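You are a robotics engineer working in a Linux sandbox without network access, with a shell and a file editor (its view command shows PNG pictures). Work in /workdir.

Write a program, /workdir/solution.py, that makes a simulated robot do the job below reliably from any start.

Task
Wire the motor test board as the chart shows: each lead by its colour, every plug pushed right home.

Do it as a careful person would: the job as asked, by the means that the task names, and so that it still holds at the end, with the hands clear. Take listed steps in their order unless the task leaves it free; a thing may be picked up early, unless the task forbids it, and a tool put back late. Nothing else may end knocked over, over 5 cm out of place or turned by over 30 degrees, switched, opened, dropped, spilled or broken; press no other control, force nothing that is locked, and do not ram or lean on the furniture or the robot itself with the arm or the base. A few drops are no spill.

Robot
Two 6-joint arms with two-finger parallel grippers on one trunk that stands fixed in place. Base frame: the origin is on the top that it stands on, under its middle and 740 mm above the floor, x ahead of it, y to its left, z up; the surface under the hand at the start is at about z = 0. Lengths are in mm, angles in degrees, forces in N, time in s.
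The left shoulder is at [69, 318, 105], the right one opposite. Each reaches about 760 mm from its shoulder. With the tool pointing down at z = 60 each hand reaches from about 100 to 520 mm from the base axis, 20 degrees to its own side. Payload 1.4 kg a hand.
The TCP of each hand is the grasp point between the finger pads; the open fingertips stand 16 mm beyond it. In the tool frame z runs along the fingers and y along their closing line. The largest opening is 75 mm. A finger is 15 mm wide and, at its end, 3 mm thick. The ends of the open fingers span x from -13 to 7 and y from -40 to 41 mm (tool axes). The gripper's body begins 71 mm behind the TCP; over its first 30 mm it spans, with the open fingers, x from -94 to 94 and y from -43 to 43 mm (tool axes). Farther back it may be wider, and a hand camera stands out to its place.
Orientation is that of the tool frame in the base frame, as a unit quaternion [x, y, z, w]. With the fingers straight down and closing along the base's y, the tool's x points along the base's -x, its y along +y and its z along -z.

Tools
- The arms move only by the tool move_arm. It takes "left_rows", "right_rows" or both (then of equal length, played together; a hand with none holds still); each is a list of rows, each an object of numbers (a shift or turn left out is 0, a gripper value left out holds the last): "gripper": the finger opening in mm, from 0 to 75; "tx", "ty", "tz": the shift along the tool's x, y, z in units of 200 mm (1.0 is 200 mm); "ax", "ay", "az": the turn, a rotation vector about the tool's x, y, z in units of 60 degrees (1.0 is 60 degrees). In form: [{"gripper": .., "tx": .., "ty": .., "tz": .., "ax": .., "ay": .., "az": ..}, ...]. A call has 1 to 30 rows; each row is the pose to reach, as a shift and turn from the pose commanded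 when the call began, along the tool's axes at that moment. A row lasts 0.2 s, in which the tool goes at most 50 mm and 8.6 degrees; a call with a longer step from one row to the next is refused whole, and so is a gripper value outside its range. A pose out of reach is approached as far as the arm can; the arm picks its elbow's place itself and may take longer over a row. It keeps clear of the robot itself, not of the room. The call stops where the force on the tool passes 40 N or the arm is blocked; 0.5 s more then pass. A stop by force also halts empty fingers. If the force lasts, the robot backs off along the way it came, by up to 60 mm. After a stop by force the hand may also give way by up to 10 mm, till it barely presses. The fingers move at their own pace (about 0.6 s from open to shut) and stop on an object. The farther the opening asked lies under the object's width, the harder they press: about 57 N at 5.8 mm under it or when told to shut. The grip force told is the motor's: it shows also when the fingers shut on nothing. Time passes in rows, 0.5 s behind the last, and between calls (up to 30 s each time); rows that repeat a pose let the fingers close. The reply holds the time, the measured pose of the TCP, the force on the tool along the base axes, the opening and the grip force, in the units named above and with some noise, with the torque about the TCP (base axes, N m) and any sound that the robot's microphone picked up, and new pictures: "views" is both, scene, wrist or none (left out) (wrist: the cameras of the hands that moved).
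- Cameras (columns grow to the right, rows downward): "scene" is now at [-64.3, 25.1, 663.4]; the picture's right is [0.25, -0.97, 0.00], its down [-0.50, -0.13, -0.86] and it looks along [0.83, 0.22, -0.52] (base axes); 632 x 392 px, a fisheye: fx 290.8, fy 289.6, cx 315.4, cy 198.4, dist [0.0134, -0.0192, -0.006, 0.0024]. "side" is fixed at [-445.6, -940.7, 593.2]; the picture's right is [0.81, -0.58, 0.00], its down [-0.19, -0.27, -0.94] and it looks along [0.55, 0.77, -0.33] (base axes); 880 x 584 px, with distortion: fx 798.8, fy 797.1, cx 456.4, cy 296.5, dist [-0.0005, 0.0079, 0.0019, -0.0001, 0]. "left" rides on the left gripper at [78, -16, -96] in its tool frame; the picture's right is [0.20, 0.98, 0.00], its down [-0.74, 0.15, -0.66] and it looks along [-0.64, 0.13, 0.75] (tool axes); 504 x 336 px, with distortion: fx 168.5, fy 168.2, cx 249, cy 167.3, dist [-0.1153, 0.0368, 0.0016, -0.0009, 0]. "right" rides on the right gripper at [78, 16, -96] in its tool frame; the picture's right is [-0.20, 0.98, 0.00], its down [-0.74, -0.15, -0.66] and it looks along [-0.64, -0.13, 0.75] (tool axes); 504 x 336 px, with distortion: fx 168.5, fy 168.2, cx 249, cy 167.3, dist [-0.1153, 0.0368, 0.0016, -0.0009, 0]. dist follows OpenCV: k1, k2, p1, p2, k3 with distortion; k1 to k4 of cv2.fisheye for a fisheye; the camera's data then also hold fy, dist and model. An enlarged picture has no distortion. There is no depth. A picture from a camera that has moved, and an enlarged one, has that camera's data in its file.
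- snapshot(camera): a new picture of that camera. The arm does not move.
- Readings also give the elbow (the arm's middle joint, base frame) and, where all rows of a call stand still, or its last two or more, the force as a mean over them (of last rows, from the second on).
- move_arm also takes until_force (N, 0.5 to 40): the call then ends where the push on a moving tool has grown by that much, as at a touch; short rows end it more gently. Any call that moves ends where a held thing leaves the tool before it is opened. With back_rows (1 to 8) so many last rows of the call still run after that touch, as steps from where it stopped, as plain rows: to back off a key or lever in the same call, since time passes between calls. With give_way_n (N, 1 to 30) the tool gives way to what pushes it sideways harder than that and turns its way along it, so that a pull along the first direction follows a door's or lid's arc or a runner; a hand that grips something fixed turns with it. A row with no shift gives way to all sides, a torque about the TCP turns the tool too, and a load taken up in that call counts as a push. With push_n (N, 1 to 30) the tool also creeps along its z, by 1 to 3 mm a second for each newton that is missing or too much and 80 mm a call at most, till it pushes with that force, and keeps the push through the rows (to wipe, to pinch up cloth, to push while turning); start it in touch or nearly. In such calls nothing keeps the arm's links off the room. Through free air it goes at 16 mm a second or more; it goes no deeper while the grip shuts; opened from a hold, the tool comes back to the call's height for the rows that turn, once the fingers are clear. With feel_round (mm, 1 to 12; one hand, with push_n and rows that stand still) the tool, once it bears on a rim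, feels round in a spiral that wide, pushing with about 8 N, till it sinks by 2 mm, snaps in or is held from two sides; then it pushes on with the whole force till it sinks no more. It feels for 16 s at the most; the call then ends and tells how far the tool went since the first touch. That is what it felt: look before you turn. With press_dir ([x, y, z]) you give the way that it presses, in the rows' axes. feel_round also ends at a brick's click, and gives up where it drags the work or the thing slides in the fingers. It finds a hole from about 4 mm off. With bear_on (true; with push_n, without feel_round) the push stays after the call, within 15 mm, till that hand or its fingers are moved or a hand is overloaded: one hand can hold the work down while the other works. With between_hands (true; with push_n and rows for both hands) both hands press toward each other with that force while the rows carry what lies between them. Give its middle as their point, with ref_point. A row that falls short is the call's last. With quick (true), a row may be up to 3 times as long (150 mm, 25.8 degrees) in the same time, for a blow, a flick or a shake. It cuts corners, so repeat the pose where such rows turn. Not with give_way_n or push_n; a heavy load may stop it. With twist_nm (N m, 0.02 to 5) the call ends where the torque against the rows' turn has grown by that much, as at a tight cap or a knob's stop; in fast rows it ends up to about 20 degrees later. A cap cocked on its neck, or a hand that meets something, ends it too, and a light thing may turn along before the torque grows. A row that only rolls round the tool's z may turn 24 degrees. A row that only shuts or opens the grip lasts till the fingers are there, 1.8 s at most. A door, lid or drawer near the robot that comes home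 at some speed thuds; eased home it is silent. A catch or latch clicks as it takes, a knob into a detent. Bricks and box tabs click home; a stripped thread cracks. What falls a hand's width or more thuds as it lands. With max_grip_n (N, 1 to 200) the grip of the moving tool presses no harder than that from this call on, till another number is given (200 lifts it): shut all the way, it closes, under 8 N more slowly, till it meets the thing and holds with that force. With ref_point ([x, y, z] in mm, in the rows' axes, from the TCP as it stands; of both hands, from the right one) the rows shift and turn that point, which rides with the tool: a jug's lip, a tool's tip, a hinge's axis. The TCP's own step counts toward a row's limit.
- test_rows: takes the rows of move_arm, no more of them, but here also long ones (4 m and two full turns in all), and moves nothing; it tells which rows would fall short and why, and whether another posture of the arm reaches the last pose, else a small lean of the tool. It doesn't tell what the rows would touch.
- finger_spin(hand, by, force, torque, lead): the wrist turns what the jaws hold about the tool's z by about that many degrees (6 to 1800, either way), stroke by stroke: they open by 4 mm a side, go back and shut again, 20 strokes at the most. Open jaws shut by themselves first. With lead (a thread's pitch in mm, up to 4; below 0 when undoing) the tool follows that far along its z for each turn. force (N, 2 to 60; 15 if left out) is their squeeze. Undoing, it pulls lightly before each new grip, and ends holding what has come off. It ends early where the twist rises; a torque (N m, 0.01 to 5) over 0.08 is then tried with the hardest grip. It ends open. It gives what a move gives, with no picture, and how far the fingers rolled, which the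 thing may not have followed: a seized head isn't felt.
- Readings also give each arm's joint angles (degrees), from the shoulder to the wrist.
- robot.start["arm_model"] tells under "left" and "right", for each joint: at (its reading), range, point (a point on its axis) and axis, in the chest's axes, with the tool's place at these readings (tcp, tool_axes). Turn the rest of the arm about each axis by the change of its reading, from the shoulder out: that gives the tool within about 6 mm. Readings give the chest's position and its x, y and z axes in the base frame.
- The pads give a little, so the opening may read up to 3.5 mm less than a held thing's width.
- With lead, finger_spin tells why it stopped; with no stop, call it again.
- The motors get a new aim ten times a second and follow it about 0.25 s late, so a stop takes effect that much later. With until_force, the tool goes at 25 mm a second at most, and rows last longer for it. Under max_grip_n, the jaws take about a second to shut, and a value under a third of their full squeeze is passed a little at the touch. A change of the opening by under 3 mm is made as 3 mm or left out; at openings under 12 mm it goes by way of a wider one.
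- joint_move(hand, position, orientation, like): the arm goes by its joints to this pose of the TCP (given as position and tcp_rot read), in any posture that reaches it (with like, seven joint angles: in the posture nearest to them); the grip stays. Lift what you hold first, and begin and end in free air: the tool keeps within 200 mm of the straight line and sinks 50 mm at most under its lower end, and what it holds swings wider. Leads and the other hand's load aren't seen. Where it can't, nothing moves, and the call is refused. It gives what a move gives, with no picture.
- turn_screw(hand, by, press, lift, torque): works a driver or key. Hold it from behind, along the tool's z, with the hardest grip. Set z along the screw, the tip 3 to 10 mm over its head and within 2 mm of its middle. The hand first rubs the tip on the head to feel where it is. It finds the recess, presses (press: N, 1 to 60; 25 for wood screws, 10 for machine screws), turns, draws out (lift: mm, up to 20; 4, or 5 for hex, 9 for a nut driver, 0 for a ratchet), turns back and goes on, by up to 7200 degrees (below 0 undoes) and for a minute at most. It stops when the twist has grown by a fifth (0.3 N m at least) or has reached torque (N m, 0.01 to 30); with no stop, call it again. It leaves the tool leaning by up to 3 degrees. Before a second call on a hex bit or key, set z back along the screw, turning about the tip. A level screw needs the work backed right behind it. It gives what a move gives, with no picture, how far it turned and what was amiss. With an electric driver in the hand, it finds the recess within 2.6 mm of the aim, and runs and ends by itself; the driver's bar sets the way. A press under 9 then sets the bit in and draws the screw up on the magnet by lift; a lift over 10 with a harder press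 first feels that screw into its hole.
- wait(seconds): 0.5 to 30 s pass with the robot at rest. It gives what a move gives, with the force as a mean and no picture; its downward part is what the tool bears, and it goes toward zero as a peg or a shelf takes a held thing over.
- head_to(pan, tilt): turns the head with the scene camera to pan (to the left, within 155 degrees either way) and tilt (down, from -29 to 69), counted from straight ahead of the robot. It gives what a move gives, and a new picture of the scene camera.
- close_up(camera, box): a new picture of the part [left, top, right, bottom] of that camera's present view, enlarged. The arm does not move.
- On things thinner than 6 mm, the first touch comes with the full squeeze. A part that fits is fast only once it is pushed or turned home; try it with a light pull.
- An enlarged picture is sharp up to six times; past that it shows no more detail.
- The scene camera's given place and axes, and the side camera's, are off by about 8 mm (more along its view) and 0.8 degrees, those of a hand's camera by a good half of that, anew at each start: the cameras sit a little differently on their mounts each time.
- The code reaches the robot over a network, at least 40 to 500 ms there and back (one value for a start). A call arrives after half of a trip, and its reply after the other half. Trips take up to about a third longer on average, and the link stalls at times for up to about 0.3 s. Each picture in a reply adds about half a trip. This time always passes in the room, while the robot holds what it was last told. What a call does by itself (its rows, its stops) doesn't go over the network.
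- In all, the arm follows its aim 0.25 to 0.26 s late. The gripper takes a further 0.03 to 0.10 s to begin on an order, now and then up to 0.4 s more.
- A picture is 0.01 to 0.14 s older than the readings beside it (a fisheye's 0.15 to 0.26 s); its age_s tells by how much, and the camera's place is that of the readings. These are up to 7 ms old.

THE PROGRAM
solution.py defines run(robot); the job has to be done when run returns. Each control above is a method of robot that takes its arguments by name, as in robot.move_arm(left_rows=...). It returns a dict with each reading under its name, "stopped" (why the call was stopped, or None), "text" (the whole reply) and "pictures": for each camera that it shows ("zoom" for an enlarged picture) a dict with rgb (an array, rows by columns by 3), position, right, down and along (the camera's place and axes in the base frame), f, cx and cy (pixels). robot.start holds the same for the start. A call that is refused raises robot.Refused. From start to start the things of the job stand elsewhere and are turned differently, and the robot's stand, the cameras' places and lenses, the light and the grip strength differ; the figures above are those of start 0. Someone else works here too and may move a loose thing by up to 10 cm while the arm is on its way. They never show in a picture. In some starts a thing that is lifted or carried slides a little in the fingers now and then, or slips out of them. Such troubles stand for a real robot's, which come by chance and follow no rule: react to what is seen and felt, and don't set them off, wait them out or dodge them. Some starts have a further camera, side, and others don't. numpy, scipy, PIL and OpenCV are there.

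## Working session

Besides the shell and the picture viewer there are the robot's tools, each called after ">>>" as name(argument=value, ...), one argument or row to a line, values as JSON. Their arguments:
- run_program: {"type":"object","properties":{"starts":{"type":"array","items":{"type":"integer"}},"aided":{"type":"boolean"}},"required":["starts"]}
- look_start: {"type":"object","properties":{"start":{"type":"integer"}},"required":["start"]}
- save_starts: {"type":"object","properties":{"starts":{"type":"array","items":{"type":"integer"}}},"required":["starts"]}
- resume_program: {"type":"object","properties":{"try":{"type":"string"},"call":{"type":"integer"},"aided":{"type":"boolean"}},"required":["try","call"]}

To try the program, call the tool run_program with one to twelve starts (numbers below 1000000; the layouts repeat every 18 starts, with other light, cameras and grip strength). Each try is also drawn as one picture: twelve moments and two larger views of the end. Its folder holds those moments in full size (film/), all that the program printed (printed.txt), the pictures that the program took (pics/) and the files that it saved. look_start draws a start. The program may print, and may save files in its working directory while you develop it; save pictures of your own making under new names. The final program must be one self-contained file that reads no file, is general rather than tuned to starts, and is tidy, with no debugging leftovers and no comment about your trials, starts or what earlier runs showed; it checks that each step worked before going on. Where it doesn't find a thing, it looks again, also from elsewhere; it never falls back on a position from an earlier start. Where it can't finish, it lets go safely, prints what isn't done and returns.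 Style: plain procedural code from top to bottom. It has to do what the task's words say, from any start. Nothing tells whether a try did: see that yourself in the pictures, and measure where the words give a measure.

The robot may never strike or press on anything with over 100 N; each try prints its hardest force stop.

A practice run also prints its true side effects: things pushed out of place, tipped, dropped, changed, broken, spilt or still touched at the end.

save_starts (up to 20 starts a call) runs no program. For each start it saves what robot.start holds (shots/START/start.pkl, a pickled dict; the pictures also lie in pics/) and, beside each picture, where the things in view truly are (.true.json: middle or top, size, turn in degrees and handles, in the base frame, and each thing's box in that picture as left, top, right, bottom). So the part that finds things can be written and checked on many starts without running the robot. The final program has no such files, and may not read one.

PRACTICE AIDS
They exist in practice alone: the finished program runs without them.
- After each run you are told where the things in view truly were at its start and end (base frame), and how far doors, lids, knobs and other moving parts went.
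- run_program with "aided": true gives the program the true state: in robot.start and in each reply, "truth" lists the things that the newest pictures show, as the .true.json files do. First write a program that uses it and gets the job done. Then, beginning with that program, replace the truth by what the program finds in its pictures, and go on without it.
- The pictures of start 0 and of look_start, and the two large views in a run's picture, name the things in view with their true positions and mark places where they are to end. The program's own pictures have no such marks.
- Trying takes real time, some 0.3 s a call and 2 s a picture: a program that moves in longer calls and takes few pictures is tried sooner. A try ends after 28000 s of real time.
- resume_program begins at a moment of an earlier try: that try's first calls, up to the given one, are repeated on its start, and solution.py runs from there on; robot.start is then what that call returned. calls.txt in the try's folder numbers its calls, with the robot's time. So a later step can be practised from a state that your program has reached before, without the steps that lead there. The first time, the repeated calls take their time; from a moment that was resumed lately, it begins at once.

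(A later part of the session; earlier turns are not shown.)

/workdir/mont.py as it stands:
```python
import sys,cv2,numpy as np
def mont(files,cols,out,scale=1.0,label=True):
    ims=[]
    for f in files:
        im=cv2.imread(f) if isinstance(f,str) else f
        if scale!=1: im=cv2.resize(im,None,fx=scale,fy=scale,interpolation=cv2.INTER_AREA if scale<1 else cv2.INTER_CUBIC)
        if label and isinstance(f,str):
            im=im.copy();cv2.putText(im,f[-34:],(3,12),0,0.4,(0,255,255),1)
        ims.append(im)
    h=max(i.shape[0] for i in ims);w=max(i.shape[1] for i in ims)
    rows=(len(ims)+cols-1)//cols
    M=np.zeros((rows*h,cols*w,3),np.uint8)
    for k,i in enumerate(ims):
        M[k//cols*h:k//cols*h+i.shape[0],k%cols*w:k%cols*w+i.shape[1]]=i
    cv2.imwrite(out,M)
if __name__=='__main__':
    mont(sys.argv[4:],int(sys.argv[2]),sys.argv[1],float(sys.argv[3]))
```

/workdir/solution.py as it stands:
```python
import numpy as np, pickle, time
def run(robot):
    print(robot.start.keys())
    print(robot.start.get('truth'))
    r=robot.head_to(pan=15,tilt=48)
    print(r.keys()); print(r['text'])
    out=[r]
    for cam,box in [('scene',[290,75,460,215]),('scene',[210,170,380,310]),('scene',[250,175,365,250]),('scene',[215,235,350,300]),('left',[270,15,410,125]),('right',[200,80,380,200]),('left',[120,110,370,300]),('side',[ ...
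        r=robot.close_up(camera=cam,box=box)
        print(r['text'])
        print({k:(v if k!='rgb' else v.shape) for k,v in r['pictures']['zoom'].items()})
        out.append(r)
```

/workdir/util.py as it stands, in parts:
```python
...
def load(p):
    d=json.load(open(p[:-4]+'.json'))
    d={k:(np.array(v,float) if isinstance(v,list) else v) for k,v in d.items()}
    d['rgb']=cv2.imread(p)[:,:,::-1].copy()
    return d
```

```bash
cd /workdir; cat > kin.py <<'E'
import numpy as np, cv2
from scipy.spatial.transform import Rotation as Rot
BASE={'left':np.array([60.,300,105]),'right':np.array([60.,-300,105])}
SIGN={'left':-1,'right':1}
L1,L2,L3,BEND=264.,252.25,74.,13.76
TCP=np.array([44.,0,166.3])
LO=np.array([-148,-88,2,-88,2,-118.]);HI=np.array([173,118,175,88,178,118.])
def unit(v): return np.asarray(v,float)/np.linalg.norm(v)
def rot(ax,deg): return Rot.from_rotvec(unit(ax)*np.radians(deg)).as_matrix()
def fk(h,q,pts=False):
    s=SIGN[h]
    R1=rot([0,0,1],s*q[0]); p=[BASE[h]+R1@[20,0,0]]
    for L,a in((L1,q[1]),(L2,q[1]+q[2]-BEND),(L3,q[1]+q[2]+q[3])):
        p.append(p[-1]+R1@[L*np.sin(np.radians(a)),0,L*np.cos(np.radians(a))])
    R=R1@rot([0,1,0],a)@rot([1,0,0],s*(q[4]-90))@rot([0,0,1],s*q[5])
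    return (p[-1]+R@TCP,R,p) if pts else (p[-1]+R@TCP,R)
def ik(h,p,R):
    s=SIGN[h]
    W=p-R@TCP-BASE[h]
    az=np.arctan2(W[1],W[0]);c,sn=np.cos(az),np.sin(az)
    M=np.array([[c,sn,0],[-sn,c,0],[0,0,1]])@R
    pitch=np.arctan2(M[0,2],M[2,2])%(2*np.pi)
    q5=np.arcsin(np.clip(-M[1,2],-1,1));q6=np.arctan2(M[1,0],M[1,1])
    r=np.hypot(W[0],W[1])-20-L3*np.sin(pitch);z=W[2]-L3*np.cos(pitch)
    cs=(r*r+z*z-L1*L1-L2*L2)/(2*L1*L2)
    if abs(cs)>1: return None
    e=np.arccos(cs);q2=np.arctan2(r,z)-np.arctan2(L2*np.sin(e),L1+L2*np.cos(e))
    d=np.degrees
    return np.array([s*d(az),d(q2),d(e)+BEND,d(pitch-q2-e)-BEND,90+s*d(q5),s*d(q6)])
def margin(h,p,R):
    q=ik(h,p,R)
    if q is None: return -99
    return min((q-LO).min(),(HI-q).min(),(q[2]-BEND-10))
def toolR(az,tilt):
    """az: heading of tool -x when upright; tilt>0: fingers swing toward az (camera goes low)"""
    return rot([0,0,1],az)@rot([0,1,0],180-tilt)
E
cat > lib0.py <<'E'
import pickle,time
np.set_printoptions(precision=1,suppress=True,linewidth=200)
S={}
LOG=[]
def call(name,**kw):
    t=time.time()
    r=getattr(S['robot'],name)(**kw)
    if 'left_position' in r: S['r']=r
    if 'truth' in r and r.get('pictures'): S['truth']=r['truth']
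    LOG.append((name,kw,{k:v for k,v in r.items() if k!='pictures'},time.time()-t))
    return r
def pose(h):
    return np.array(S['r'][h+'_position']),Rot.from_quat(S['r'][h+'_tcp_rot']).as_matrix()
def init(robot):
    S['robot']=robot;S['r']=robot.start
    if 'left_position' not in robot.start: call('wait',seconds=0.5)
    S['cmd']={h:pose(h) for h in BASE}
def show(h,tag=''):
    p,R=pose(h);c,C=S['cmd'][h];r=S['r']
    print(tag,len(LOG),f"t{r['clock']} rt{LOG[-1][3]:.1f}",h,p,'off',p-c,np.degrees(Rot.from_matrix(R@C.T).as_rotvec()),'F',r[h+'_ft_force'],'op',r[h+'_opening'],r[h+'_grasp_force'],r['stopped'])
def jmove(h,p,R):
    r=call('joint_move',hand=h,position=list(map(float,p)),orientation=list(map(float,Rot.from_matrix(R).as_quat())))
    S['cmd'][h]=(np.array(p,float),R);show(h,'jm');return r
def rows_to(h,p,R,grip=None,step=30,turn=7,hold=0):
    c,C=S['cmd'][h]
    d=C.T@(np.array(p)-c);w=np.degrees(Rot.from_matrix(C.T@R).as_rotvec())
    n=int(max(1,np.ceil(np.linalg.norm(d)/step),np.ceil(np.linalg.norm(w)/turn)))
    rows=[]
    for k in list(range(1,n+1))+[n]*hold:
        row=dict(zip(['tx','ty','tz','ax','ay','az'],map(float,np.r_[d/200,w/60]*k/n)))
        if grip is not None: row['gripper']=grip
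        rows.append(row)
    return rows
def move(h,p=None,R=None,grip=None,step=30,turn=7,hold=0,tag='mv',**kw):
    p=S['cmd'][h][0] if p is None else np.array(p,float)
    R=S['cmd'][h][1] if R is None else R
    r=call('move_arm',**{h+'_rows':rows_to(h,p,R,grip,step,turn,hold)},**kw)
    S['cmd'][h]=(p,R);show(h,tag);return r
def extra(r):
    print('   >>',[l for l in r['text'].split('\n') if not l.startswith(('left_','right_','chest','head','clock'))])
def axes(pic): return np.array([pic['right'],pic['down'],pic['along']])
def project(pic,P):
    c=(np.atleast_2d(P)-pic['position'])@axes(pic).T
    K=np.array([[pic['f'],0,pic['cx']],[0,pic.get('fy',pic['f']),pic['cy']],[0,0,1]]);z=np.zeros(3)
    if pic.get('model')=='fisheye': return cv2.fisheye.projectPoints(c[None],z,z,K,np.array(pic['dist'],float))[0][0]
    return cv2.projectPoints(c,z,z,K,np.array(pic.get('dist',[0.]*5),float))[0][:,0]
def ray(pic,uv):
    return unit(pic['along']+pic['right']*(uv[0]-pic['cx'])/pic['f']+pic['down']*(uv[1]-pic['cy'])/pic['f'])
def zoom(cam,box):
    return call('close_up',camera=cam,box=[int(round(b)) for b in box])['pictures']['zoom']
def zoom_at(cam,pic,P,mm):
    uv=project(pic,P)[0];H,W=pic['rgb'].shape[:2]
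    w=mm*pic['f']/np.linalg.norm(P-pic['position'])/2;hh=w if cam=='scene' else w*H/W
    u=np.clip(uv[0],w,W-w);v=np.clip(uv[1],hh,H-hh)
    return zoom(cam,[u-w,v-hh,u+w,v+hh])
def snap(cam): return call('snapshot',camera=cam)['pictures'][cam]
def truth(name): return [t for t in S['truth'] if t['name']==name]
def run(robot):
    init(robot)
    try: main(robot)
    finally: pickle.dump(LOG,open('log.pkl','wb'))
E
cat > e1.py <<'E'
def main(robot):
    S['truth']=robot.start['truth']
    side=robot.start['pictures']['side']
    h='right'
    sc=call('head_to',pan=-5,tilt=50)['pictures']['scene']
    g=np.array([414.,-159,6])
    R=toolR(100,40)
    jmove(h,g+[0,0,90],R)
    zoom(h,[124,84,374,250])
    move(h,grip=30,hold=3)
    zoom(h,[189,110,309,190])
    move(h,g+[0,0,30],hold=1)
    zoom(h,[169,70,329,176])
    zoom_at('side',side,g+[0,-40,40],330)
    move(h,g+[0,0,15],hold=1)
    zoom(h,[169,70,329,176])
    zoom_at('side',side,g+[0,-40,40],330)
    zoom_at('scene',sc,g+[0,-40,40],300)
E
cat kin.py lib0.py e1.py > solution.py
python3 - <<'E'
from kin import *
import pickle
s=pickle.load(open('shots/0/start.pkl','rb'))
for h in BASE:
    q=np.delete(s[h+'_joint angles'],2);p,R=fk(h,q);print(p,s[h+'_position'],ik(h,p,R),q)
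print(ik('right',np.array([414.,-159,6]),toolR(100,40)))
# reach table: max/min radius with margin>4 by heading relative to radial and tilt
for z in (10,60):
  print('z',z)
  for tilt in (-60,-50,-40,-20,0,20,40,55):
    o=f'{tilt:4d}: '
    for az in (0,30,60,75,90,105,120,135,150):
        ok=[r for r in range(100,800,10) if margin('right',BASE['right']*[1,1,0]+[r,0,z],toolR(az,tilt))>3]
        o+=f'{az}:{ok[0]}-{ok[-1]}  ' if ok else f'{az}:  ---    '
    print(o)
E
```

```text
[192.00040921 630.39086071 111.7596609 ] [192.1, 630.4, 112.0] [-62.1  21.8  81.4  75.8  89.7 -61.9] [-62.1  21.8  81.4  75.8  89.7 -61.9]
[ 398.2886557  -294.55529337  120.71692731] [397.9, -294.3, 120.4] [ 0.5 26.1 73.6 81.6 89.3  0.6] [ 0.5 26.1 73.6 81.6 89.3  0.6]
[ 10.64445329  27.59725713 100.33484647  51.52716334  50.00304109
 -89.15875096]
z 10
 -60: 0:100-130  30:100-150  60:100-210  75:100-280  90:100-410  105:100-540  120:100-550  135:100-300  150:100-160  
 -50: 0:100-170  30:100-190  60:100-270  75:100-350  90:100-450  105:100-540  120:100-610  135:100-310  150:100-150  
 -40: 0:100-220  30:100-250  60:100-330  75:100-400  90:100-480  105:100-540  120:100-600  135:100-300  150:100-200  
 -20: 0:100-350  30:100-360  60:100-420  75:100-460  90:100-500  105:100-530  120:100-570  135:100-240  150:100-150  
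   0: 0:100-460  30:100-470  60:100-480  75:100-490  90:100-500  105:100-520  120:100-450  135:100-110  150:  ---    
  20: 0:100-550  30:100-540  60:100-530  75:100-520  90:100-500  105:100-480  120:  ---    135:  ---    150:  ---    
  40: 0:120-640  30:100-620  60:100-570  75:130-530  90:210-480  105:  ---    120:  ---    135:  ---    150:  ---    
  55: 0:250-690  30:120-670  60:160-600  75:220-540  90:420-440  105:  ---    120:  ---    135:  ---    150:  ---    
z 60
 -60: 0:  ---    30:  ---    60:100-120  75:100-200  90:100-360  105:100-530  120:100-550  135:100-300  150:100-210  
 -50: 0:100-100  30:100-110  60:100-190  75:100-280  90:100-420  105:100-530  120:100-600  135:100-310  150:100-210  
 -40: 0:100-150  30:100-170  60:100-260  75:100-350  90:100-440  105:100-530  120:100-590  135:100-300  150:100-200  
 -20: 0:100-290  30:100-310  60:100-380  75:100-420  90:100-470  105:100-510  120:100-550  135:100-240  150:100-150  
   0: 0:100-430  30:100-440  60:100-450  75:100-460  90:100-470  105:100-490  120:100-450  135:100-110  150:  ---    
  20: 0:100-530  30:100-520  60:100-510  75:100-490  90:100-470  105:100-440  120:  ---    135:  ---    150:  ---    
  40: 0:100-620  30:100-600  60:100-550  75:130-520  90:210-450  105:  ---    120:  ---    135:  ---    150:  ---    
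  55: 0:160-680  30:120-660  60:160-580  75:220-530  90:  ---    105:  ---    120:  ---    135:  ---    150:  ---    
```

>>> run_program(
  starts=[0],
  aided=true,
)

```text
start 0: the program ran to its end; ended at 8 s after 12 calls; force stops 0; side effects: none; picture: runs/003_start0/film.png
truly, at the start (base frame, mm): red lead middle [134.0, 759.0, 3.0]; red plug middle [107.0, 679.0, 6.0], turned -5.0 degrees; red plug middle [149.0, 676.0, 6.0], turned 176.0 degrees; black lead middle [316.0, 774.0, 3.0]; black plug middle [285.0, 695.0, 6.0], turned -7.0 degrees; black plug middle [327.0, 690.0, 6.0], turned 174.0 degrees; blue lead middle [493.0, 672.0, 3.0]; blue plug middle [467.0, 592.0, 6.0], turned -4.0 degrees; blue plug middle [509.0, 589.0, 6.0], turned 177.0 degrees; yellow lead middle [424.0, 684.0, 3.0]; yellow plug middle [394.0, 605.0, 6.0], turned -8.0 degrees; yellow plug middle [435.0, 600.0, 6.0], turned 174.0 degrees; green lead middle [449.0, -236.0, 3.0]; green plug middle [414.0, -159.0, 6.0], turned -170.0 degrees; green plug middle [455.0, -152.0, 6.0], turned 10.0 degrees; white lead middle [531.0, -347.0, 3.0]
truly, at the end (base frame, mm): red lead middle [134.0, 759.0, 3.0]; red plug middle [107.0, 679.0, 6.0], turned -5.0 degrees; red plug middle [149.0, 676.0, 6.0], turned 176.0 degrees; black lead middle [316.0, 774.0, 3.0]; black plug middle [285.0, 695.0, 6.0], turned -7.0 degrees; black plug middle [327.0, 690.0, 6.0], turned 174.0 degrees; blue lead middle [493.0, 672.0, 3.0]; blue plug middle [467.0, 592.0, 6.0], turned -4.0 degrees; blue plug middle [509.0, 589.0, 6.0], turned 177.0 degrees; yellow lead middle [424.0, 684.0, 3.0]; yellow plug middle [394.0, 605.0, 6.0], turned -8.0 degrees; yellow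 plug middle [435.0, 600.0, 6.0], turned 174.0 degrees; green lead middle [449.0, -236.0, 3.0]; green plug middle [414.0, -159.0, 6.0], turned -170.0 degrees; green plug middle [455.0, -152.0, 6.0], turned 10.0 degrees; white lead middle [531.0, -347.0, 3.0]
jm 2 t2.7 rt1.3 right [ 414.7 -162.5   91.7] off [ 0.7 -3.5 -4.3] [-0.9  1.  -0.5] F [-1.7, -1.0, -0.3] op 74.9 0.2 None
mv 4 t4.5 rt1.4 right [ 415.2 -161.3   92. ] off [ 1.2 -2.3 -4. ] [-0.6  0.6 -0.3] F [1.9, -0.9, -1.7] op 30.4 0.1 None
mv 6 t6.0 rt1.4 right [ 415.6 -161.1   40.7] off [ 1.6 -2.1  4.7] [-0.5 -0.3 -0.3] F [-0.9, -0.1, 2.6] op 30.4 0.1 None
mv 9 t7.4 rt1.0 right [ 416.4 -160.4   25.4] off [ 2.4 -1.4  4.4] [-0.4 -0.4 -0.3] F [0.7, -0.9, 1.9] op 30.4 0.0 None
```

```bash
cd /workdir; d=runs/003_start0/pics; ls $d/*zoom.png; python3 - <<'E'
import cv2,glob
from mont import mont
fs=sorted(glob.glob('runs/003_start0/pics/*zoom.png'))
ims=[cv2.imread(f) for f in fs]
ims=[cv2.resize(i,None,fx=400/i.shape[0],fy=400/i.shape[0],interpolation=cv2.INTER_AREA) for i in ims]
mont(ims,3,'v/a.png')
import pickle
for l in pickle.load(open('runs/003_start0/log.pkl','rb')): print(l[0],round(l[3],2))
E
```

```text
runs/003_start0/pics/003_zoom.png
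runs/003_start0/pics/005_zoom.png
runs/003_start0/pics/007_zoom.png
runs/003_start0/pics/008_zoom.png
runs/003_start0/pics/011_zoom.png
runs/003_start0/pics/012_zoom.png
runs/003_start0/pics/013_zoom.png
head_to 1.8
joint_move 1.31
close_up 0.7
move_arm 1.4
close_up 0.57
move_arm 1.35
close_up 0.52
close_up 1.0
move_arm 0.96
close_up 0.83
close_up 0.94
close_up 0.98
```

View /workdir/v/a.png

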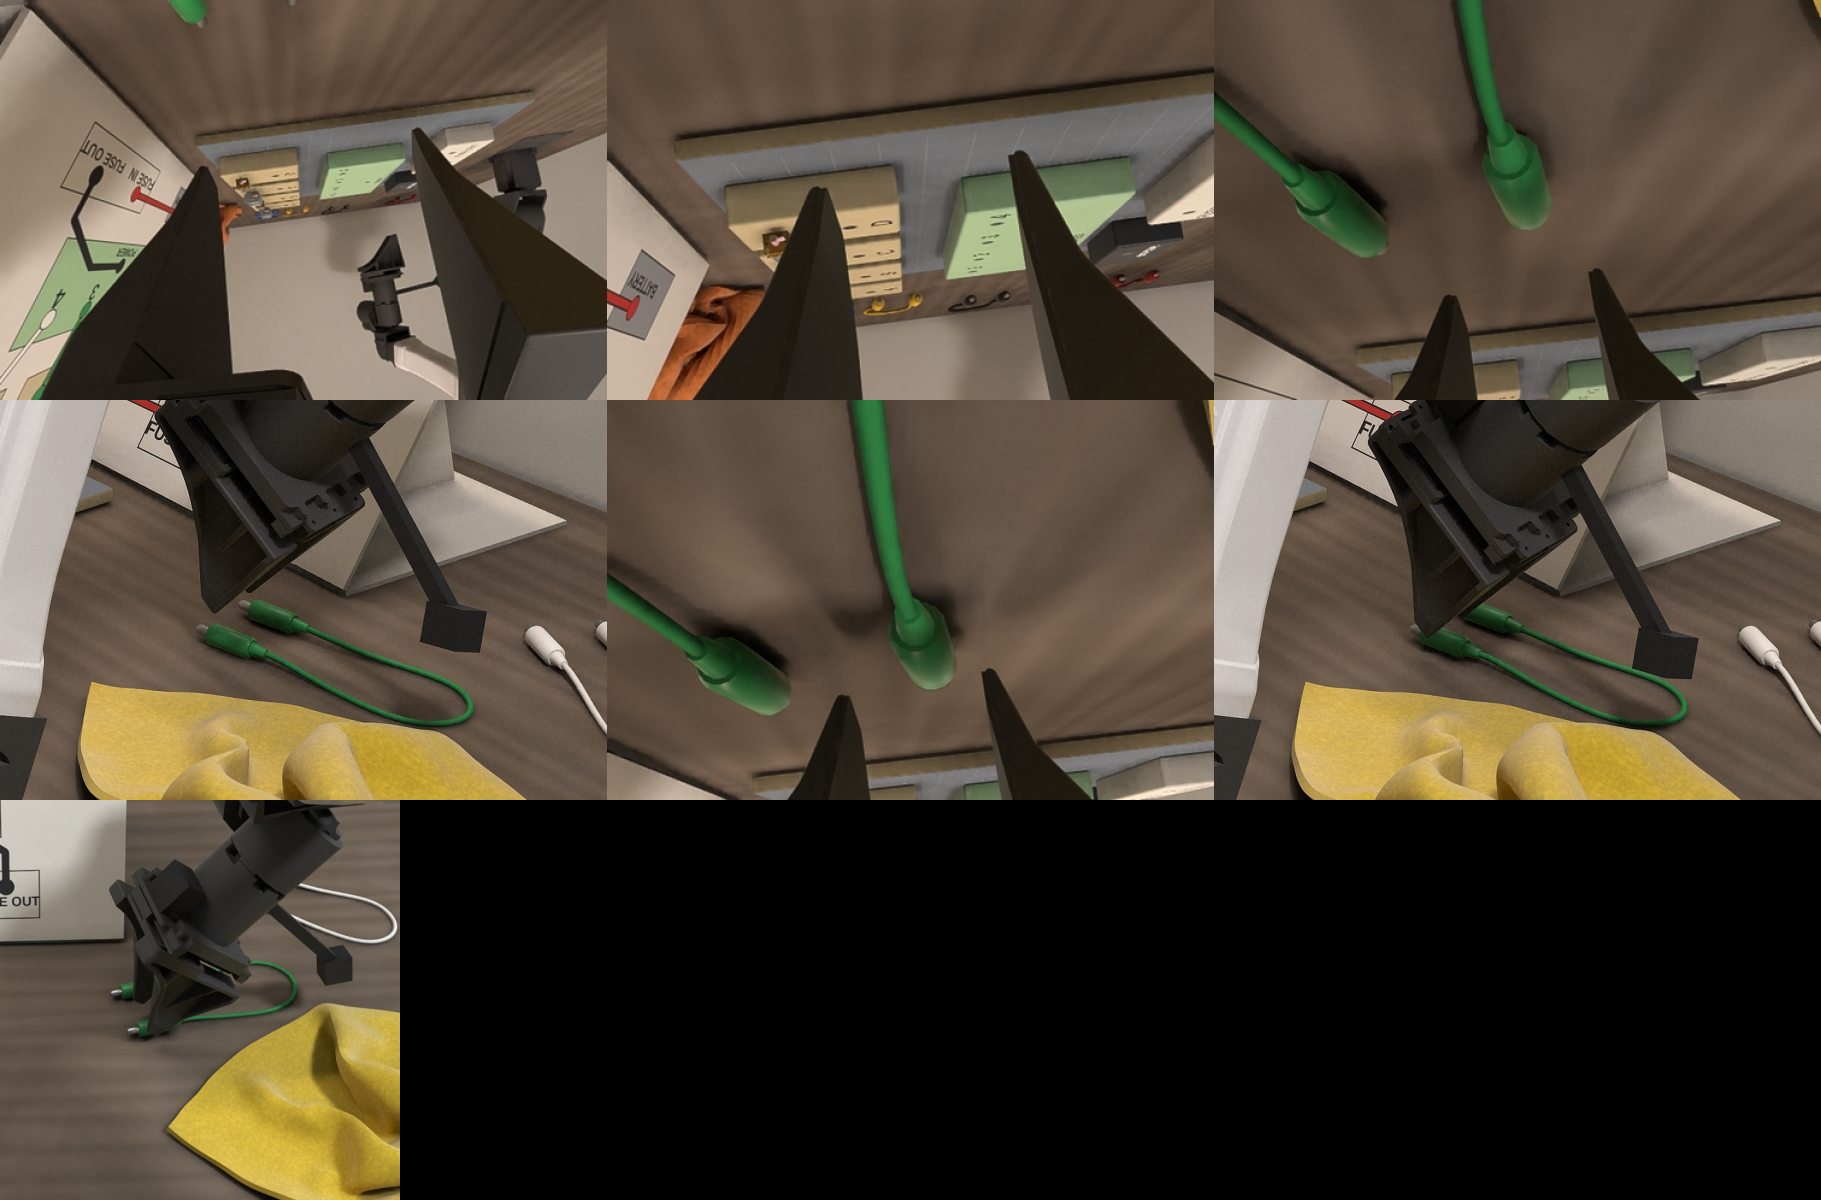

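```bash
cd /workdir; cat > e1.py <<'E'
def main(robot):
    S['truth']=robot.start['truth']
    side=robot.start['pictures']['side']
    h='right'
    sc=call('head_to',pan=5,tilt=50)['pictures']['scene']
    g=np.array([414.,-159,6])
    R=toolR(100,40)
    jmove(h,g+[0,0,90],R)
    move(h,g+[0,-3,30],grip=30,hold=1)
    move(h,g+[0,-3,2],hold=1,step=8)
    zoom_at('side',side,g+[0,-20,20],200)
    move(h,grip=0,hold=3)
    zoom_at('side',side,g+[0,-20,20],200)
    move(h,g+[0,0,100],hold=1,step=15)
    zoom_at('side',side,g+[0,-40,60],400)
    zoom(h,[189,100,309,180])
    move(h,[330,-100,250],hold=3,step=15,views='scene')
    print(truth('green plug'),truth('green lead'))
    zoom_at('side',side,np.array([330,-130,150]),550)
    move(h,[330,-100,250],toolR(100,0),hold=3,step=15,views='scene')
    print(truth('green plug'),truth('green lead'))
    zoom_at('side',side,np.array([330,-130,180]),550)
    move(h,[330,-100,250],toolR(130,-50),hold=3,step=15,views='scene')
    print(truth('green plug'),truth('green lead'))
    zoom_at('side',side,np.array([330,-130,210]),550)
    zoom_at('scene',sc,np.array([330,-130,210]),350)
    snap(h)
E
cat kin.py lib0.py e1.py > solution.py
cat > last.py <<'E'
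import cv2,glob,sys,os
from mont import mont
# last.py [run|-] cols height [indices or ranges of picture numbers]
a=sys.argv[1:]
d=sorted(glob.glob('runs/*'))[-1] if a[0]=='-' else glob.glob(f'runs/{int(a[0]):03d}_*')[0]
fs=[f for f in sorted(glob.glob(d+'/pics/*.png')) if not os.path.basename(f).startswith('000')]
if a[3:]:
    want=[]
    for x in a[3:]:
        lo,_,hi=x.partition(':');want+=range(int(lo),int(hi or lo)+1)
    fs=[f for w in want for f in fs if int(os.path.basename(f).split('_')[0])==w]
H=int(a[2]);ims=[]
for f in fs:
    i=cv2.imread(f);s=min(H/i.shape[0],1.5*H/i.shape[1]);i=cv2.resize(i,None,fx=s,fy=s,interpolation=cv2.INTER_AREA if s<1 else cv2.INTER_CUBIC)
    cv2.putText(i,os.path.basename(f)[:-4],(3,12),0,0.4,(0,255,255),1);ims.append(i)
mont(ims,int(a[1]),'v/a.png');print(d,len(ims))
E
```

```text
(no output)
```

>>> run_program(
  starts=[0],
  aided=true,
)

```text
start 0: the program ran to its end; ended at 18 s after 18 calls; force stops 0; side effects: patch green a is still touched; picture: runs/004_start0/film.png
truly, at the start (base frame, mm): red lead middle [134.0, 759.0, 3.0]; red plug middle [107.0, 679.0, 6.0], turned -5.0 degrees; red plug middle [149.0, 676.0, 6.0], turned 176.0 degrees; black lead middle [316.0, 774.0, 3.0]; black plug middle [285.0, 695.0, 6.0], turned -7.0 degrees; black plug middle [327.0, 690.0, 6.0], turned 174.0 degrees; blue lead middle [493.0, 672.0, 3.0]; blue plug middle [467.0, 592.0, 6.0], turned -4.0 degrees; blue plug middle [509.0, 589.0, 6.0], turned 177.0 degrees; yellow lead middle [424.0, 684.0, 3.0]; yellow plug middle [394.0, 605.0, 6.0], turned -8.0 degrees; yellow plug middle [435.0, 600.0, 6.0], turned 174.0 degrees; green lead middle [449.0, -236.0, 3.0]; green plug middle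 [414.0, -159.0, 6.0], turned -170.0 degrees; green plug middle [455.0, -152.0, 6.0], turned 10.0 degrees; white lead middle [531.0, -347.0, 3.0]
truly, at the end (base frame, mm): red lead middle [134.0, 759.0, 3.0]; red plug middle [107.0, 679.0, 6.0], turned -5.0 degrees; red plug middle [149.0, 676.0, 6.0], turned 176.0 degrees; black lead middle [316.0, 774.0, 3.0]; black plug middle [285.0, 695.0, 6.0], turned -7.0 degrees; black plug middle [327.0, 690.0, 6.0], turned 174.0 degrees; blue lead middle [493.0, 672.0, 3.0]; blue plug middle [467.0, 592.0, 6.0], turned -4.0 degrees; blue plug middle [509.0, 589.0, 6.0], turned 177.0 degrees; yellow lead middle [424.0, 684.0, 3.0]; yellow plug middle [394.0, 605.0, 6.0], turned -8.0 degrees; yellow plug middle [435.0, 600.0, 6.0], turned 174.0 degrees; green lead middle [365.0, -166.0, 152.0]; green plug middle [341.0, -107.0, 214.0], turned -42.0 degrees; green plug middle [408.0, -159.0, 21.0], turned 132.0 degrees; white lead middle [531.0, -347.0, 3.0]
jm 2 t2.7 rt1.4 right [ 414.7 -162.1   91.7] off [ 0.7 -3.1 -4.3] [-0.9  1.  -0.3] F [-0.4, -1.0, -0.1] op 74.9 0.2 None
mv 3 t4.1 rt1.3 right [ 414.3 -163.    40.5] off [ 0.3 -1.   4.5] [-0.4 -0.5 -0.3] F [1.4, 0.0, 2.9] op 30.4 0.1 None
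mv 4 t5.7 rt1.3 right [ 415.  -162.9   14.6] off [ 1.  -0.9  6.6] [-0.4 -0.4 -0.3] F [1.2, -0.2, 3.6] op 30.4 0.1 None
mv 6 t7.5 rt1.9 right [ 414.  -163.1   14.3] off [ 0.  -1.1  6.3] [-0.4 -0.  -0.3] F [-0.6, 1.0, 3.6] op 10.5 57.0 None
mv 8 t9.9 rt5.1 right [ 414.7 -161.6   95.9] off [  0.7  -2.6 -10.1] [-0.6  0.8 -0. ] F [0.1, 0.2, -3.1] op 10.5 57.5 None
mv 11 t13.0 rt7.7 right [ 343.5 -105.7  224.4] off [ 13.5  -5.7 -25.6] [0.3 0.9 0.1] F [-0.3, -0.3, -3.2] op 10.5 56.6 None
[{'name': 'green plug', 'centre': [342.0, -101.0, 216.0], 'size': [12.0, 12.0, 45.0], 'yaw': 26.0, 'tilt': 91, 'foot_top_z': [209.0, 222.0]}, {'name': 'green plug', 'centre': [439.0, -145.0, 17.0], 'size': [12.0, 12.0, 45.0], 'yaw': 136.0, 'tilt': 43, 'foot_top_z': [-4.0, 39.0]}] [{'name': 'green lead', 'centre': [368.0, -170.0, 126.0], 'corners': [[347.0, -191.0, 137.0], [363.0, -192.0, 101.0], [427.0, -152.0, 33.0], [346.0, -122.0, 215.0]], 'top_z': 215.0}]
mv 13 t14.1 rt3.1 right [ 340.1 -105.4  223.1] off [ 10.1  -5.4 -26.9] [36.4  6.9 -0.4] F [0.2, -0.6, -3.0] op 10.5 56.5 None
[{'name': 'green plug', 'centre': [338.0, -101.0, 214.0], 'size': [12.0, 12.0, 45.0], 'yaw': -30.0, 'tilt': 87, 'foot_top_z': [206.0, 221.0]}, {'name': 'green plug', 'centre': [433.0, -148.0, 17.0], 'size': [12.0, 12.0, 45.0], 'yaw': 133.0, 'tilt': 43, 'foot_top_z': [-4.0, 38.0]}] [{'name': 'green lead', 'centre': [363.0, -172.0, 127.0], 'corners': [[341.0, -192.0, 138.0], [356.0, -193.0, 102.0], [420.0, -155.0, 33.0], [342.0, -122.0, 215.0]], 'top_z': 215.0}]
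mv 15 t17.3 rt6.2 right [ 339.7 -105.7  226.5] off [  9.7  -5.7 -23.5] [36.3  6.7 -0.7] F [2.3, 2.6, 3.2] op 10.5 56.8 None
[{'name': 'green plug', 'centre': [341.0, -107.0, 215.0], 'size': [12.0, 12.0, 45.0], 'yaw': -42.0, 'tilt': 37, 'foot_top_z': [192.0, 237.0]}, {'name': 'green plug', 'centre': [408.0, -159.0, 21.0], 'size': [12.0, 12.0, 45.0], 'yaw': 132.0, 'tilt': 18, 'foot_top_z': [-2.0, 45.0]}] [{'name': 'green lead', 'centre': [365.0, -167.0, 153.0], 'corners': [[351.0, -182.0, 170.0], [356.0, -186.0, 142.0], [403.0, -162.0, 42.0], [344.0, -120.0, 231.0]], 'top_z': 242.0}]
```

```bash
cd /workdir; python3 last.py - 3 340
```

```text
runs/004_start0 13
```

View /workdir/v/a.png

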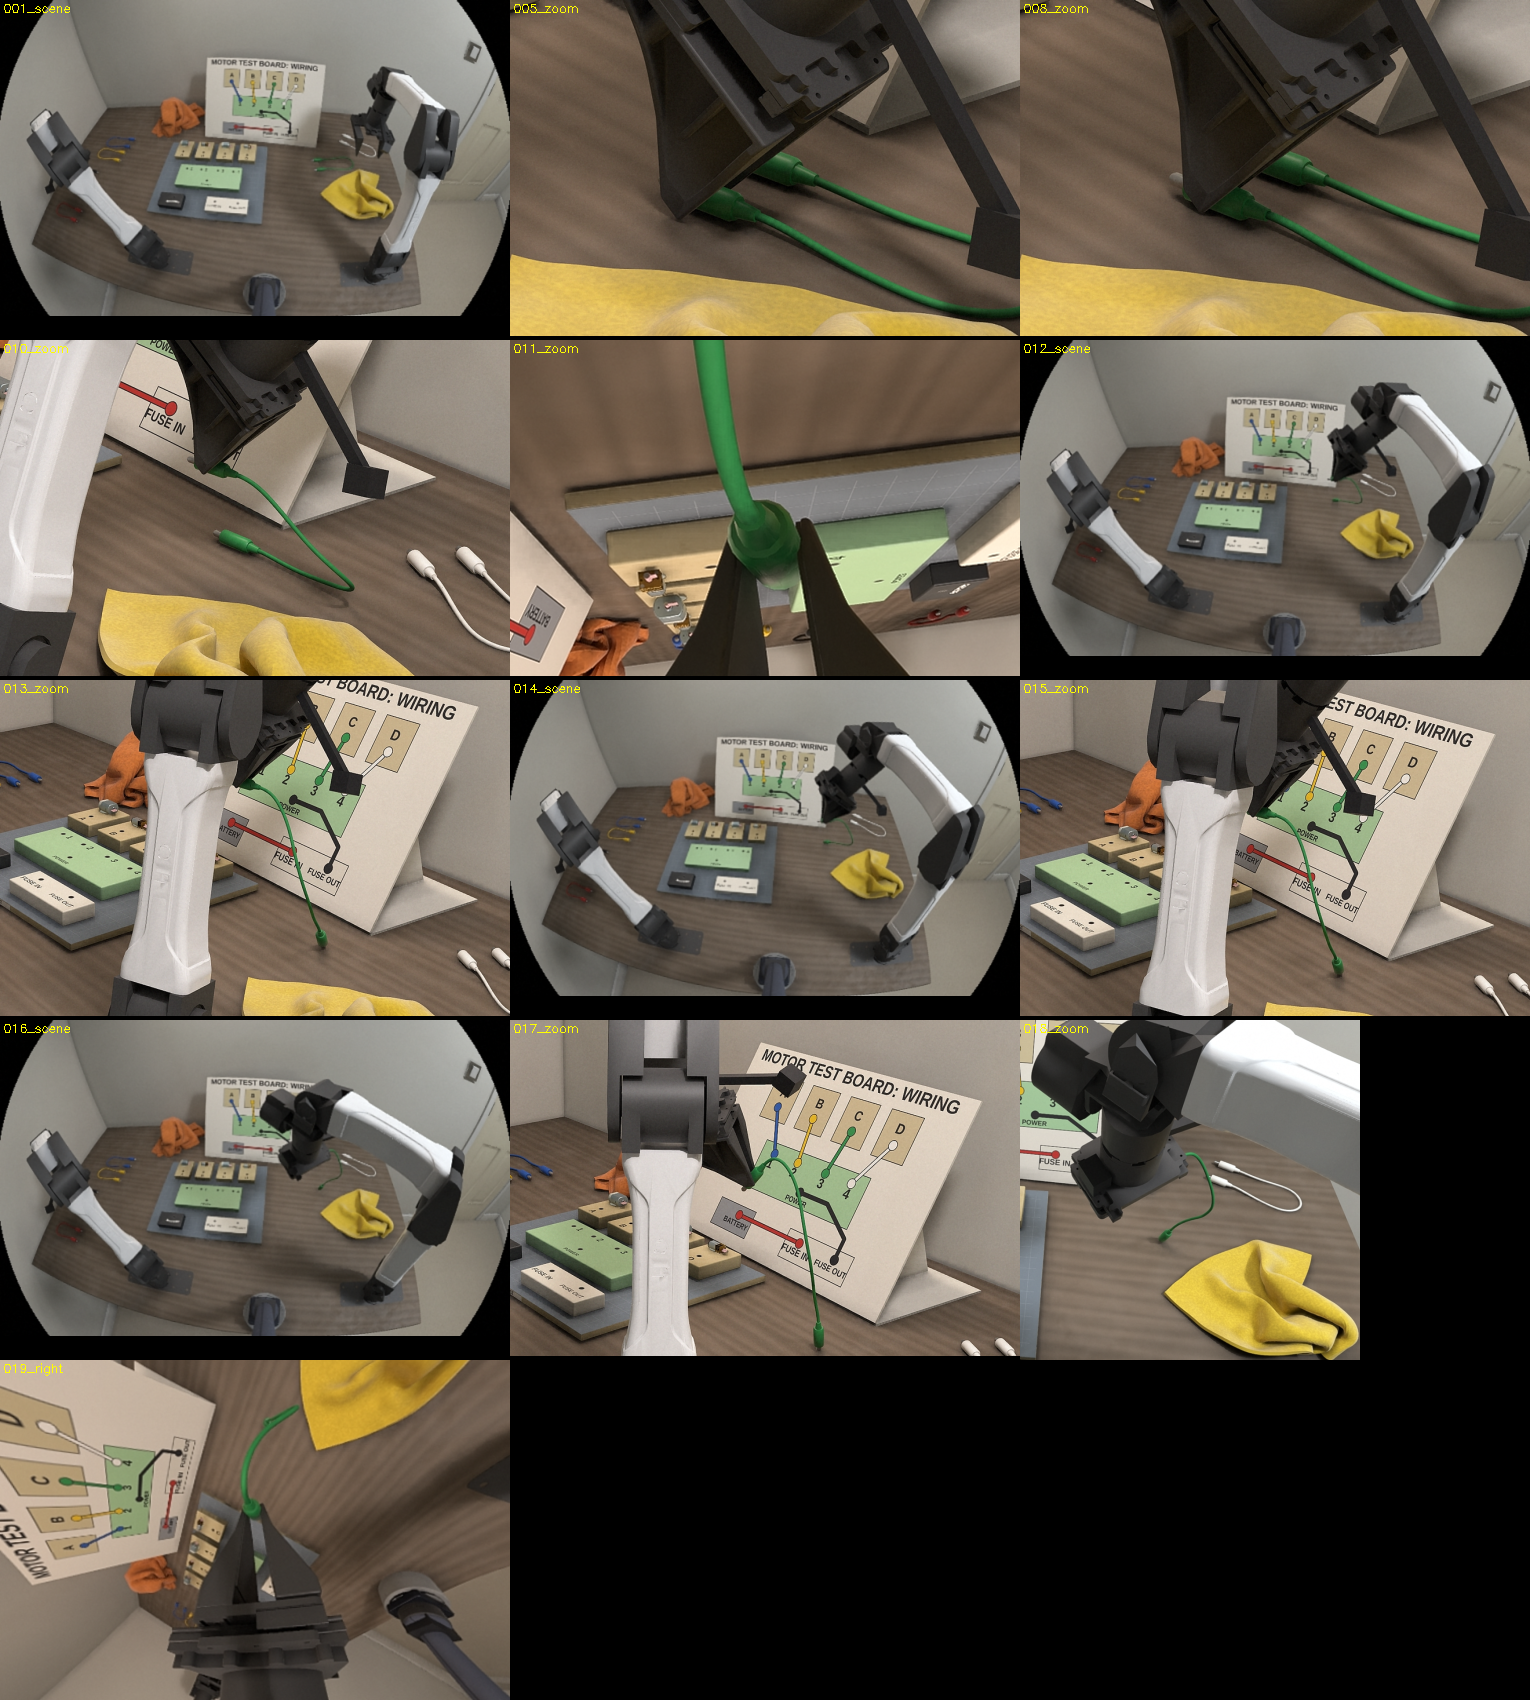

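```bash
cd /workdir; cat > e2.py <<'E'
def main(robot):
    side=robot.start['pictures']['side']
    h='right'
    p=np.array([400.,-480,110]);v=unit(p+[0,0,80]-side['position'])
    z=unit(np.array([0,0,-1])+v*v[2])
    for R,g in ((np.c_[np.cross(v,z),v,z],12),(np.c_[-v,np.cross(z,-v),z],12),(None,40)):
        if R is not None:
            print(ik(h,p,R))
            try: jmove(h,p,R)
            except robot.Refused as e: print(e); jmove(h,p,toolR(30,0))
        move(h,grip=g,hold=2)
        zoom_at('side',side,p+[0,0,90],450)
    h='left'
    for p,az,t in (([400,190,150],0,0),([400,280,130],-30,0),([400,100,130],30,10),([330,190,120],-60,-10),([450,190,120],0,20),([380,200,90],60,0),([380,190,170],-20,0),([300,190,100],0,-15)):
        print(ik(h,np.array(p),toolR(az,t)))
        try: jmove(h,p,toolR(az,t))
        except robot.Refused as e: print(e); continue
        zoom(h,[124,0,374,166])
    jmove(h,[370,220,100],toolR(0,10))
    c=S['cmd'][h][0]
    for ax in range(3):
        for d in (2,4,6,8,6,4,2,0,-2,-4,0):
            move(h,c+np.eye(3)[ax]*d,tag=f'{ax} {d}')
E
cat kin.py lib0.py e2.py > solution.py
```

```text
(no output)
```

>>> run_program(
  starts=[0],
)

```text
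start 0: the program ran to its end; ended at 44 s after 58 calls; force stops 0; side effects: none; picture: runs/005_start0/film.png
truly, at the start (base frame, mm): red lead middle [134.0, 759.0, 3.0]; red plug middle [107.0, 679.0, 6.0], turned -5.0 degrees; red plug middle [149.0, 676.0, 6.0], turned 176.0 degrees; black lead middle [316.0, 774.0, 3.0]; black plug middle [285.0, 695.0, 6.0], turned -7.0 degrees; black plug middle [327.0, 690.0, 6.0], turned 174.0 degrees; blue lead middle [493.0, 672.0, 3.0]; blue plug middle [467.0, 592.0, 6.0], turned -4.0 degrees; blue plug middle [509.0, 589.0, 6.0], turned 177.0 degrees; yellow lead middle [424.0, 684.0, 3.0]; yellow plug middle [394.0, 605.0, 6.0], turned -8.0 degrees; yellow plug middle [435.0, 600.0, 6.0], turned 174.0 degrees; green lead middle [449.0, -236.0, 3.0]; green plug middle [414.0, -159.0, 6.0], turned -170.0 degrees; green plug middle [455.0, -152.0, 6.0], turned 10.0 degrees; white lead middle [531.0, -347.0, 3.0]
truly, at the end (base frame, mm): red lead middle [134.0, 759.0, 3.0]; red plug middle [107.0, 679.0, 6.0], turned -5.0 degrees; red plug middle [149.0, 676.0, 6.0], turned 176.0 degrees; black lead middle [316.0, 774.0, 3.0]; black plug middle [285.0, 695.0, 6.0], turned -7.0 degrees; black plug middle [327.0, 690.0, 6.0], turned 174.0 degrees; blue lead middle [493.0, 672.0, 3.0]; blue plug middle [467.0, 592.0, 6.0], turned -4.0 degrees; blue plug middle [509.0, 589.0, 6.0], turned 177.0 degrees; yellow lead middle [424.0, 684.0, 3.0]; yellow plug middle [394.0, 605.0, 6.0], turned -8.0 degrees; yellow plug middle [435.0, 600.0, 6.0], turned 174.0 degrees; green lead middle [449.0, -236.0, 3.0]; green plug middle [414.0, -159.0, 6.0], turned -170.0 degrees; green plug middle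 [455.0, -152.0, 6.0], turned 10.0 degrees; white lead middle [531.0, -347.0, 3.0]
 74.9 0.1 None
1 4 34 t27.9 rt1.4 left [367.7 222.2  98.2] off [-2.3 -1.8 -1.8] [-0.1  0.9 -0. ] F [0.6, -0.6, -1.1] op 74.9 0.0 None
1 6 35 t28.7 rt0.9 left [368.  223.5  98.3] off [-2.  -2.5 -1.7] [-0.   0.9  0.1] F [2.6, -0.9, 0.0] op 74.9 0.0 None
1 8 36 t29.5 rt0.9 left [368.6 225.8  98.2] off [-1.4 -2.2 -1.8] [-0.   0.9  0.1] F [1.7, -1.2, -0.3] op 74.9 0.1 None
1 6 37 t30.4 rt0.9 left [368.5 225.3  98.2] off [-1.5 -0.7 -1.8] [0.  0.9 0. ] F [0.8, -0.7, -0.5] op 74.9 0.1 None
1 4 38 t31.1 rt0.9 left [368.3 224.3  98.1] off [-1.7  0.3 -1.9] [ 0.   0.9 -0.1] F [-1.5, 0.7, -1.5] op 74.9 0.1 None
1 2 39 t32.0 rt0.7 left [368.  223.6  98.1] off [-2.   1.6 -1.9] [0.  0.9 0. ] F [0.3, -0.3, -1.0] op 74.9 0.1 None
1 0 40 t32.8 rt0.6 left [367.9 221.9  98.2] off [-2.1  1.9 -1.8] [0.  0.9 0. ] F [-1.2, 1.0, -1.5] op 74.9 0.2 None
1 -2 41 t33.6 rt1.1 left [367.3 220.   98.5] off [-2.7  2.  -1.5] [-0.1  0.9 -0. ] F [1.0, 0.5, 0.3] op 74.9 0.1 None
1 -4 42 t34.4 rt0.6 left [367.  218.5  98.2] off [-3.   2.5 -1.8] [-0.1  0.9 -0. ] F [-2.7, 1.6, -2.0] op 74.9 0.1 None
1 0 43 t35.2 rt0.6 left [367.5 219.5  98.3] off [-2.5 -0.5 -1.7] [-0.1  0.8  0.1] F [0.4, -0.1, 0.0] op 74.9 0.0 None
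2 2 44 t36.0 rt0.6 left [367.5 219.6  98.4] off [-2.5 -0.4 -3.6] [-0.1  0.8  0.1] F [-2.9, 0.3, -2.0] op 74.9 0.1 None
2 4 45 t36.8 rt0.5 left [368.8 219.3 100.1] off [-1.2 -0.7 -3.9] [-0.2  0.6  0.1] F [-2.7, 0.5, -3.1] op 74.9 0.0 None
2 6 46 t37.6 rt0.5 left [368.8 219.4 101.6] off [-1.2 -0.6 -4.4] [-0.2  0.6  0.1] F [-1.5, 0.7, -2.9] op 74.9 0.1 None
2 8 47 t38.4 rt0.8 left [369.5 218.9 104.7] off [-0.5 -1.1 -3.3] [-0.2  0.5  0.1] F [-5.8, 1.2, -3.3] op 74.9 0.0 None
2 6 48 t39.2 rt0.9 left [369.6 219.1 104.7] off [-0.4 -0.9 -1.3] [-0.2  0.4  0.1] F [-1.2, 0.0, -1.2] op 74.9 0.1 None
2 4 49 t40.0 rt0.9 left [369.6 219.1 104.6] off [-0.4 -0.9  0.6] [-0.2  0.4  0.1] F [0.8, -0.6, 0.2] op 74.9 0.0 None
2 2 50 t40.9 rt0.9 left [369.9 219.2 104.3] off [-0.1 -0.8  2.3] [-0.4  0.4  0.2] F [2.1, -0.9, 1.7] op 74.9 0.0 None
2 0 51 t41.7 rt0.8 left [370.  219.4 102.6] off [ 0.  -0.6  2.6] [-0.4  0.2  0.2] F [1.4, -1.6, 3.0] op 74.9 0.1 None
2 -2 52 t42.5 rt0.9 left [370.1 219.1 100.7] off [ 0.1 -0.9  2.7] [-0.4  0.2  0.2] F [1.3, -0.8, 2.1] op 74.9 0.1 None
2 -4 53 t43.3 rt0.9 left [369.4 219.4  98. ] off [-0.6 -0.6  2. ] [-0.2  0.4  0.2] F [1.6, -1.1, 0.6] op 74.9 0.0 None
2 0 54 t44.1 rt0.8 left [369.2 219.   98.1] off [-0.8 -1.  -1.9] [-0.2  0.4  0.1] F [-4.9, 0.5, -2.6] op 74.9 0.2 None
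```

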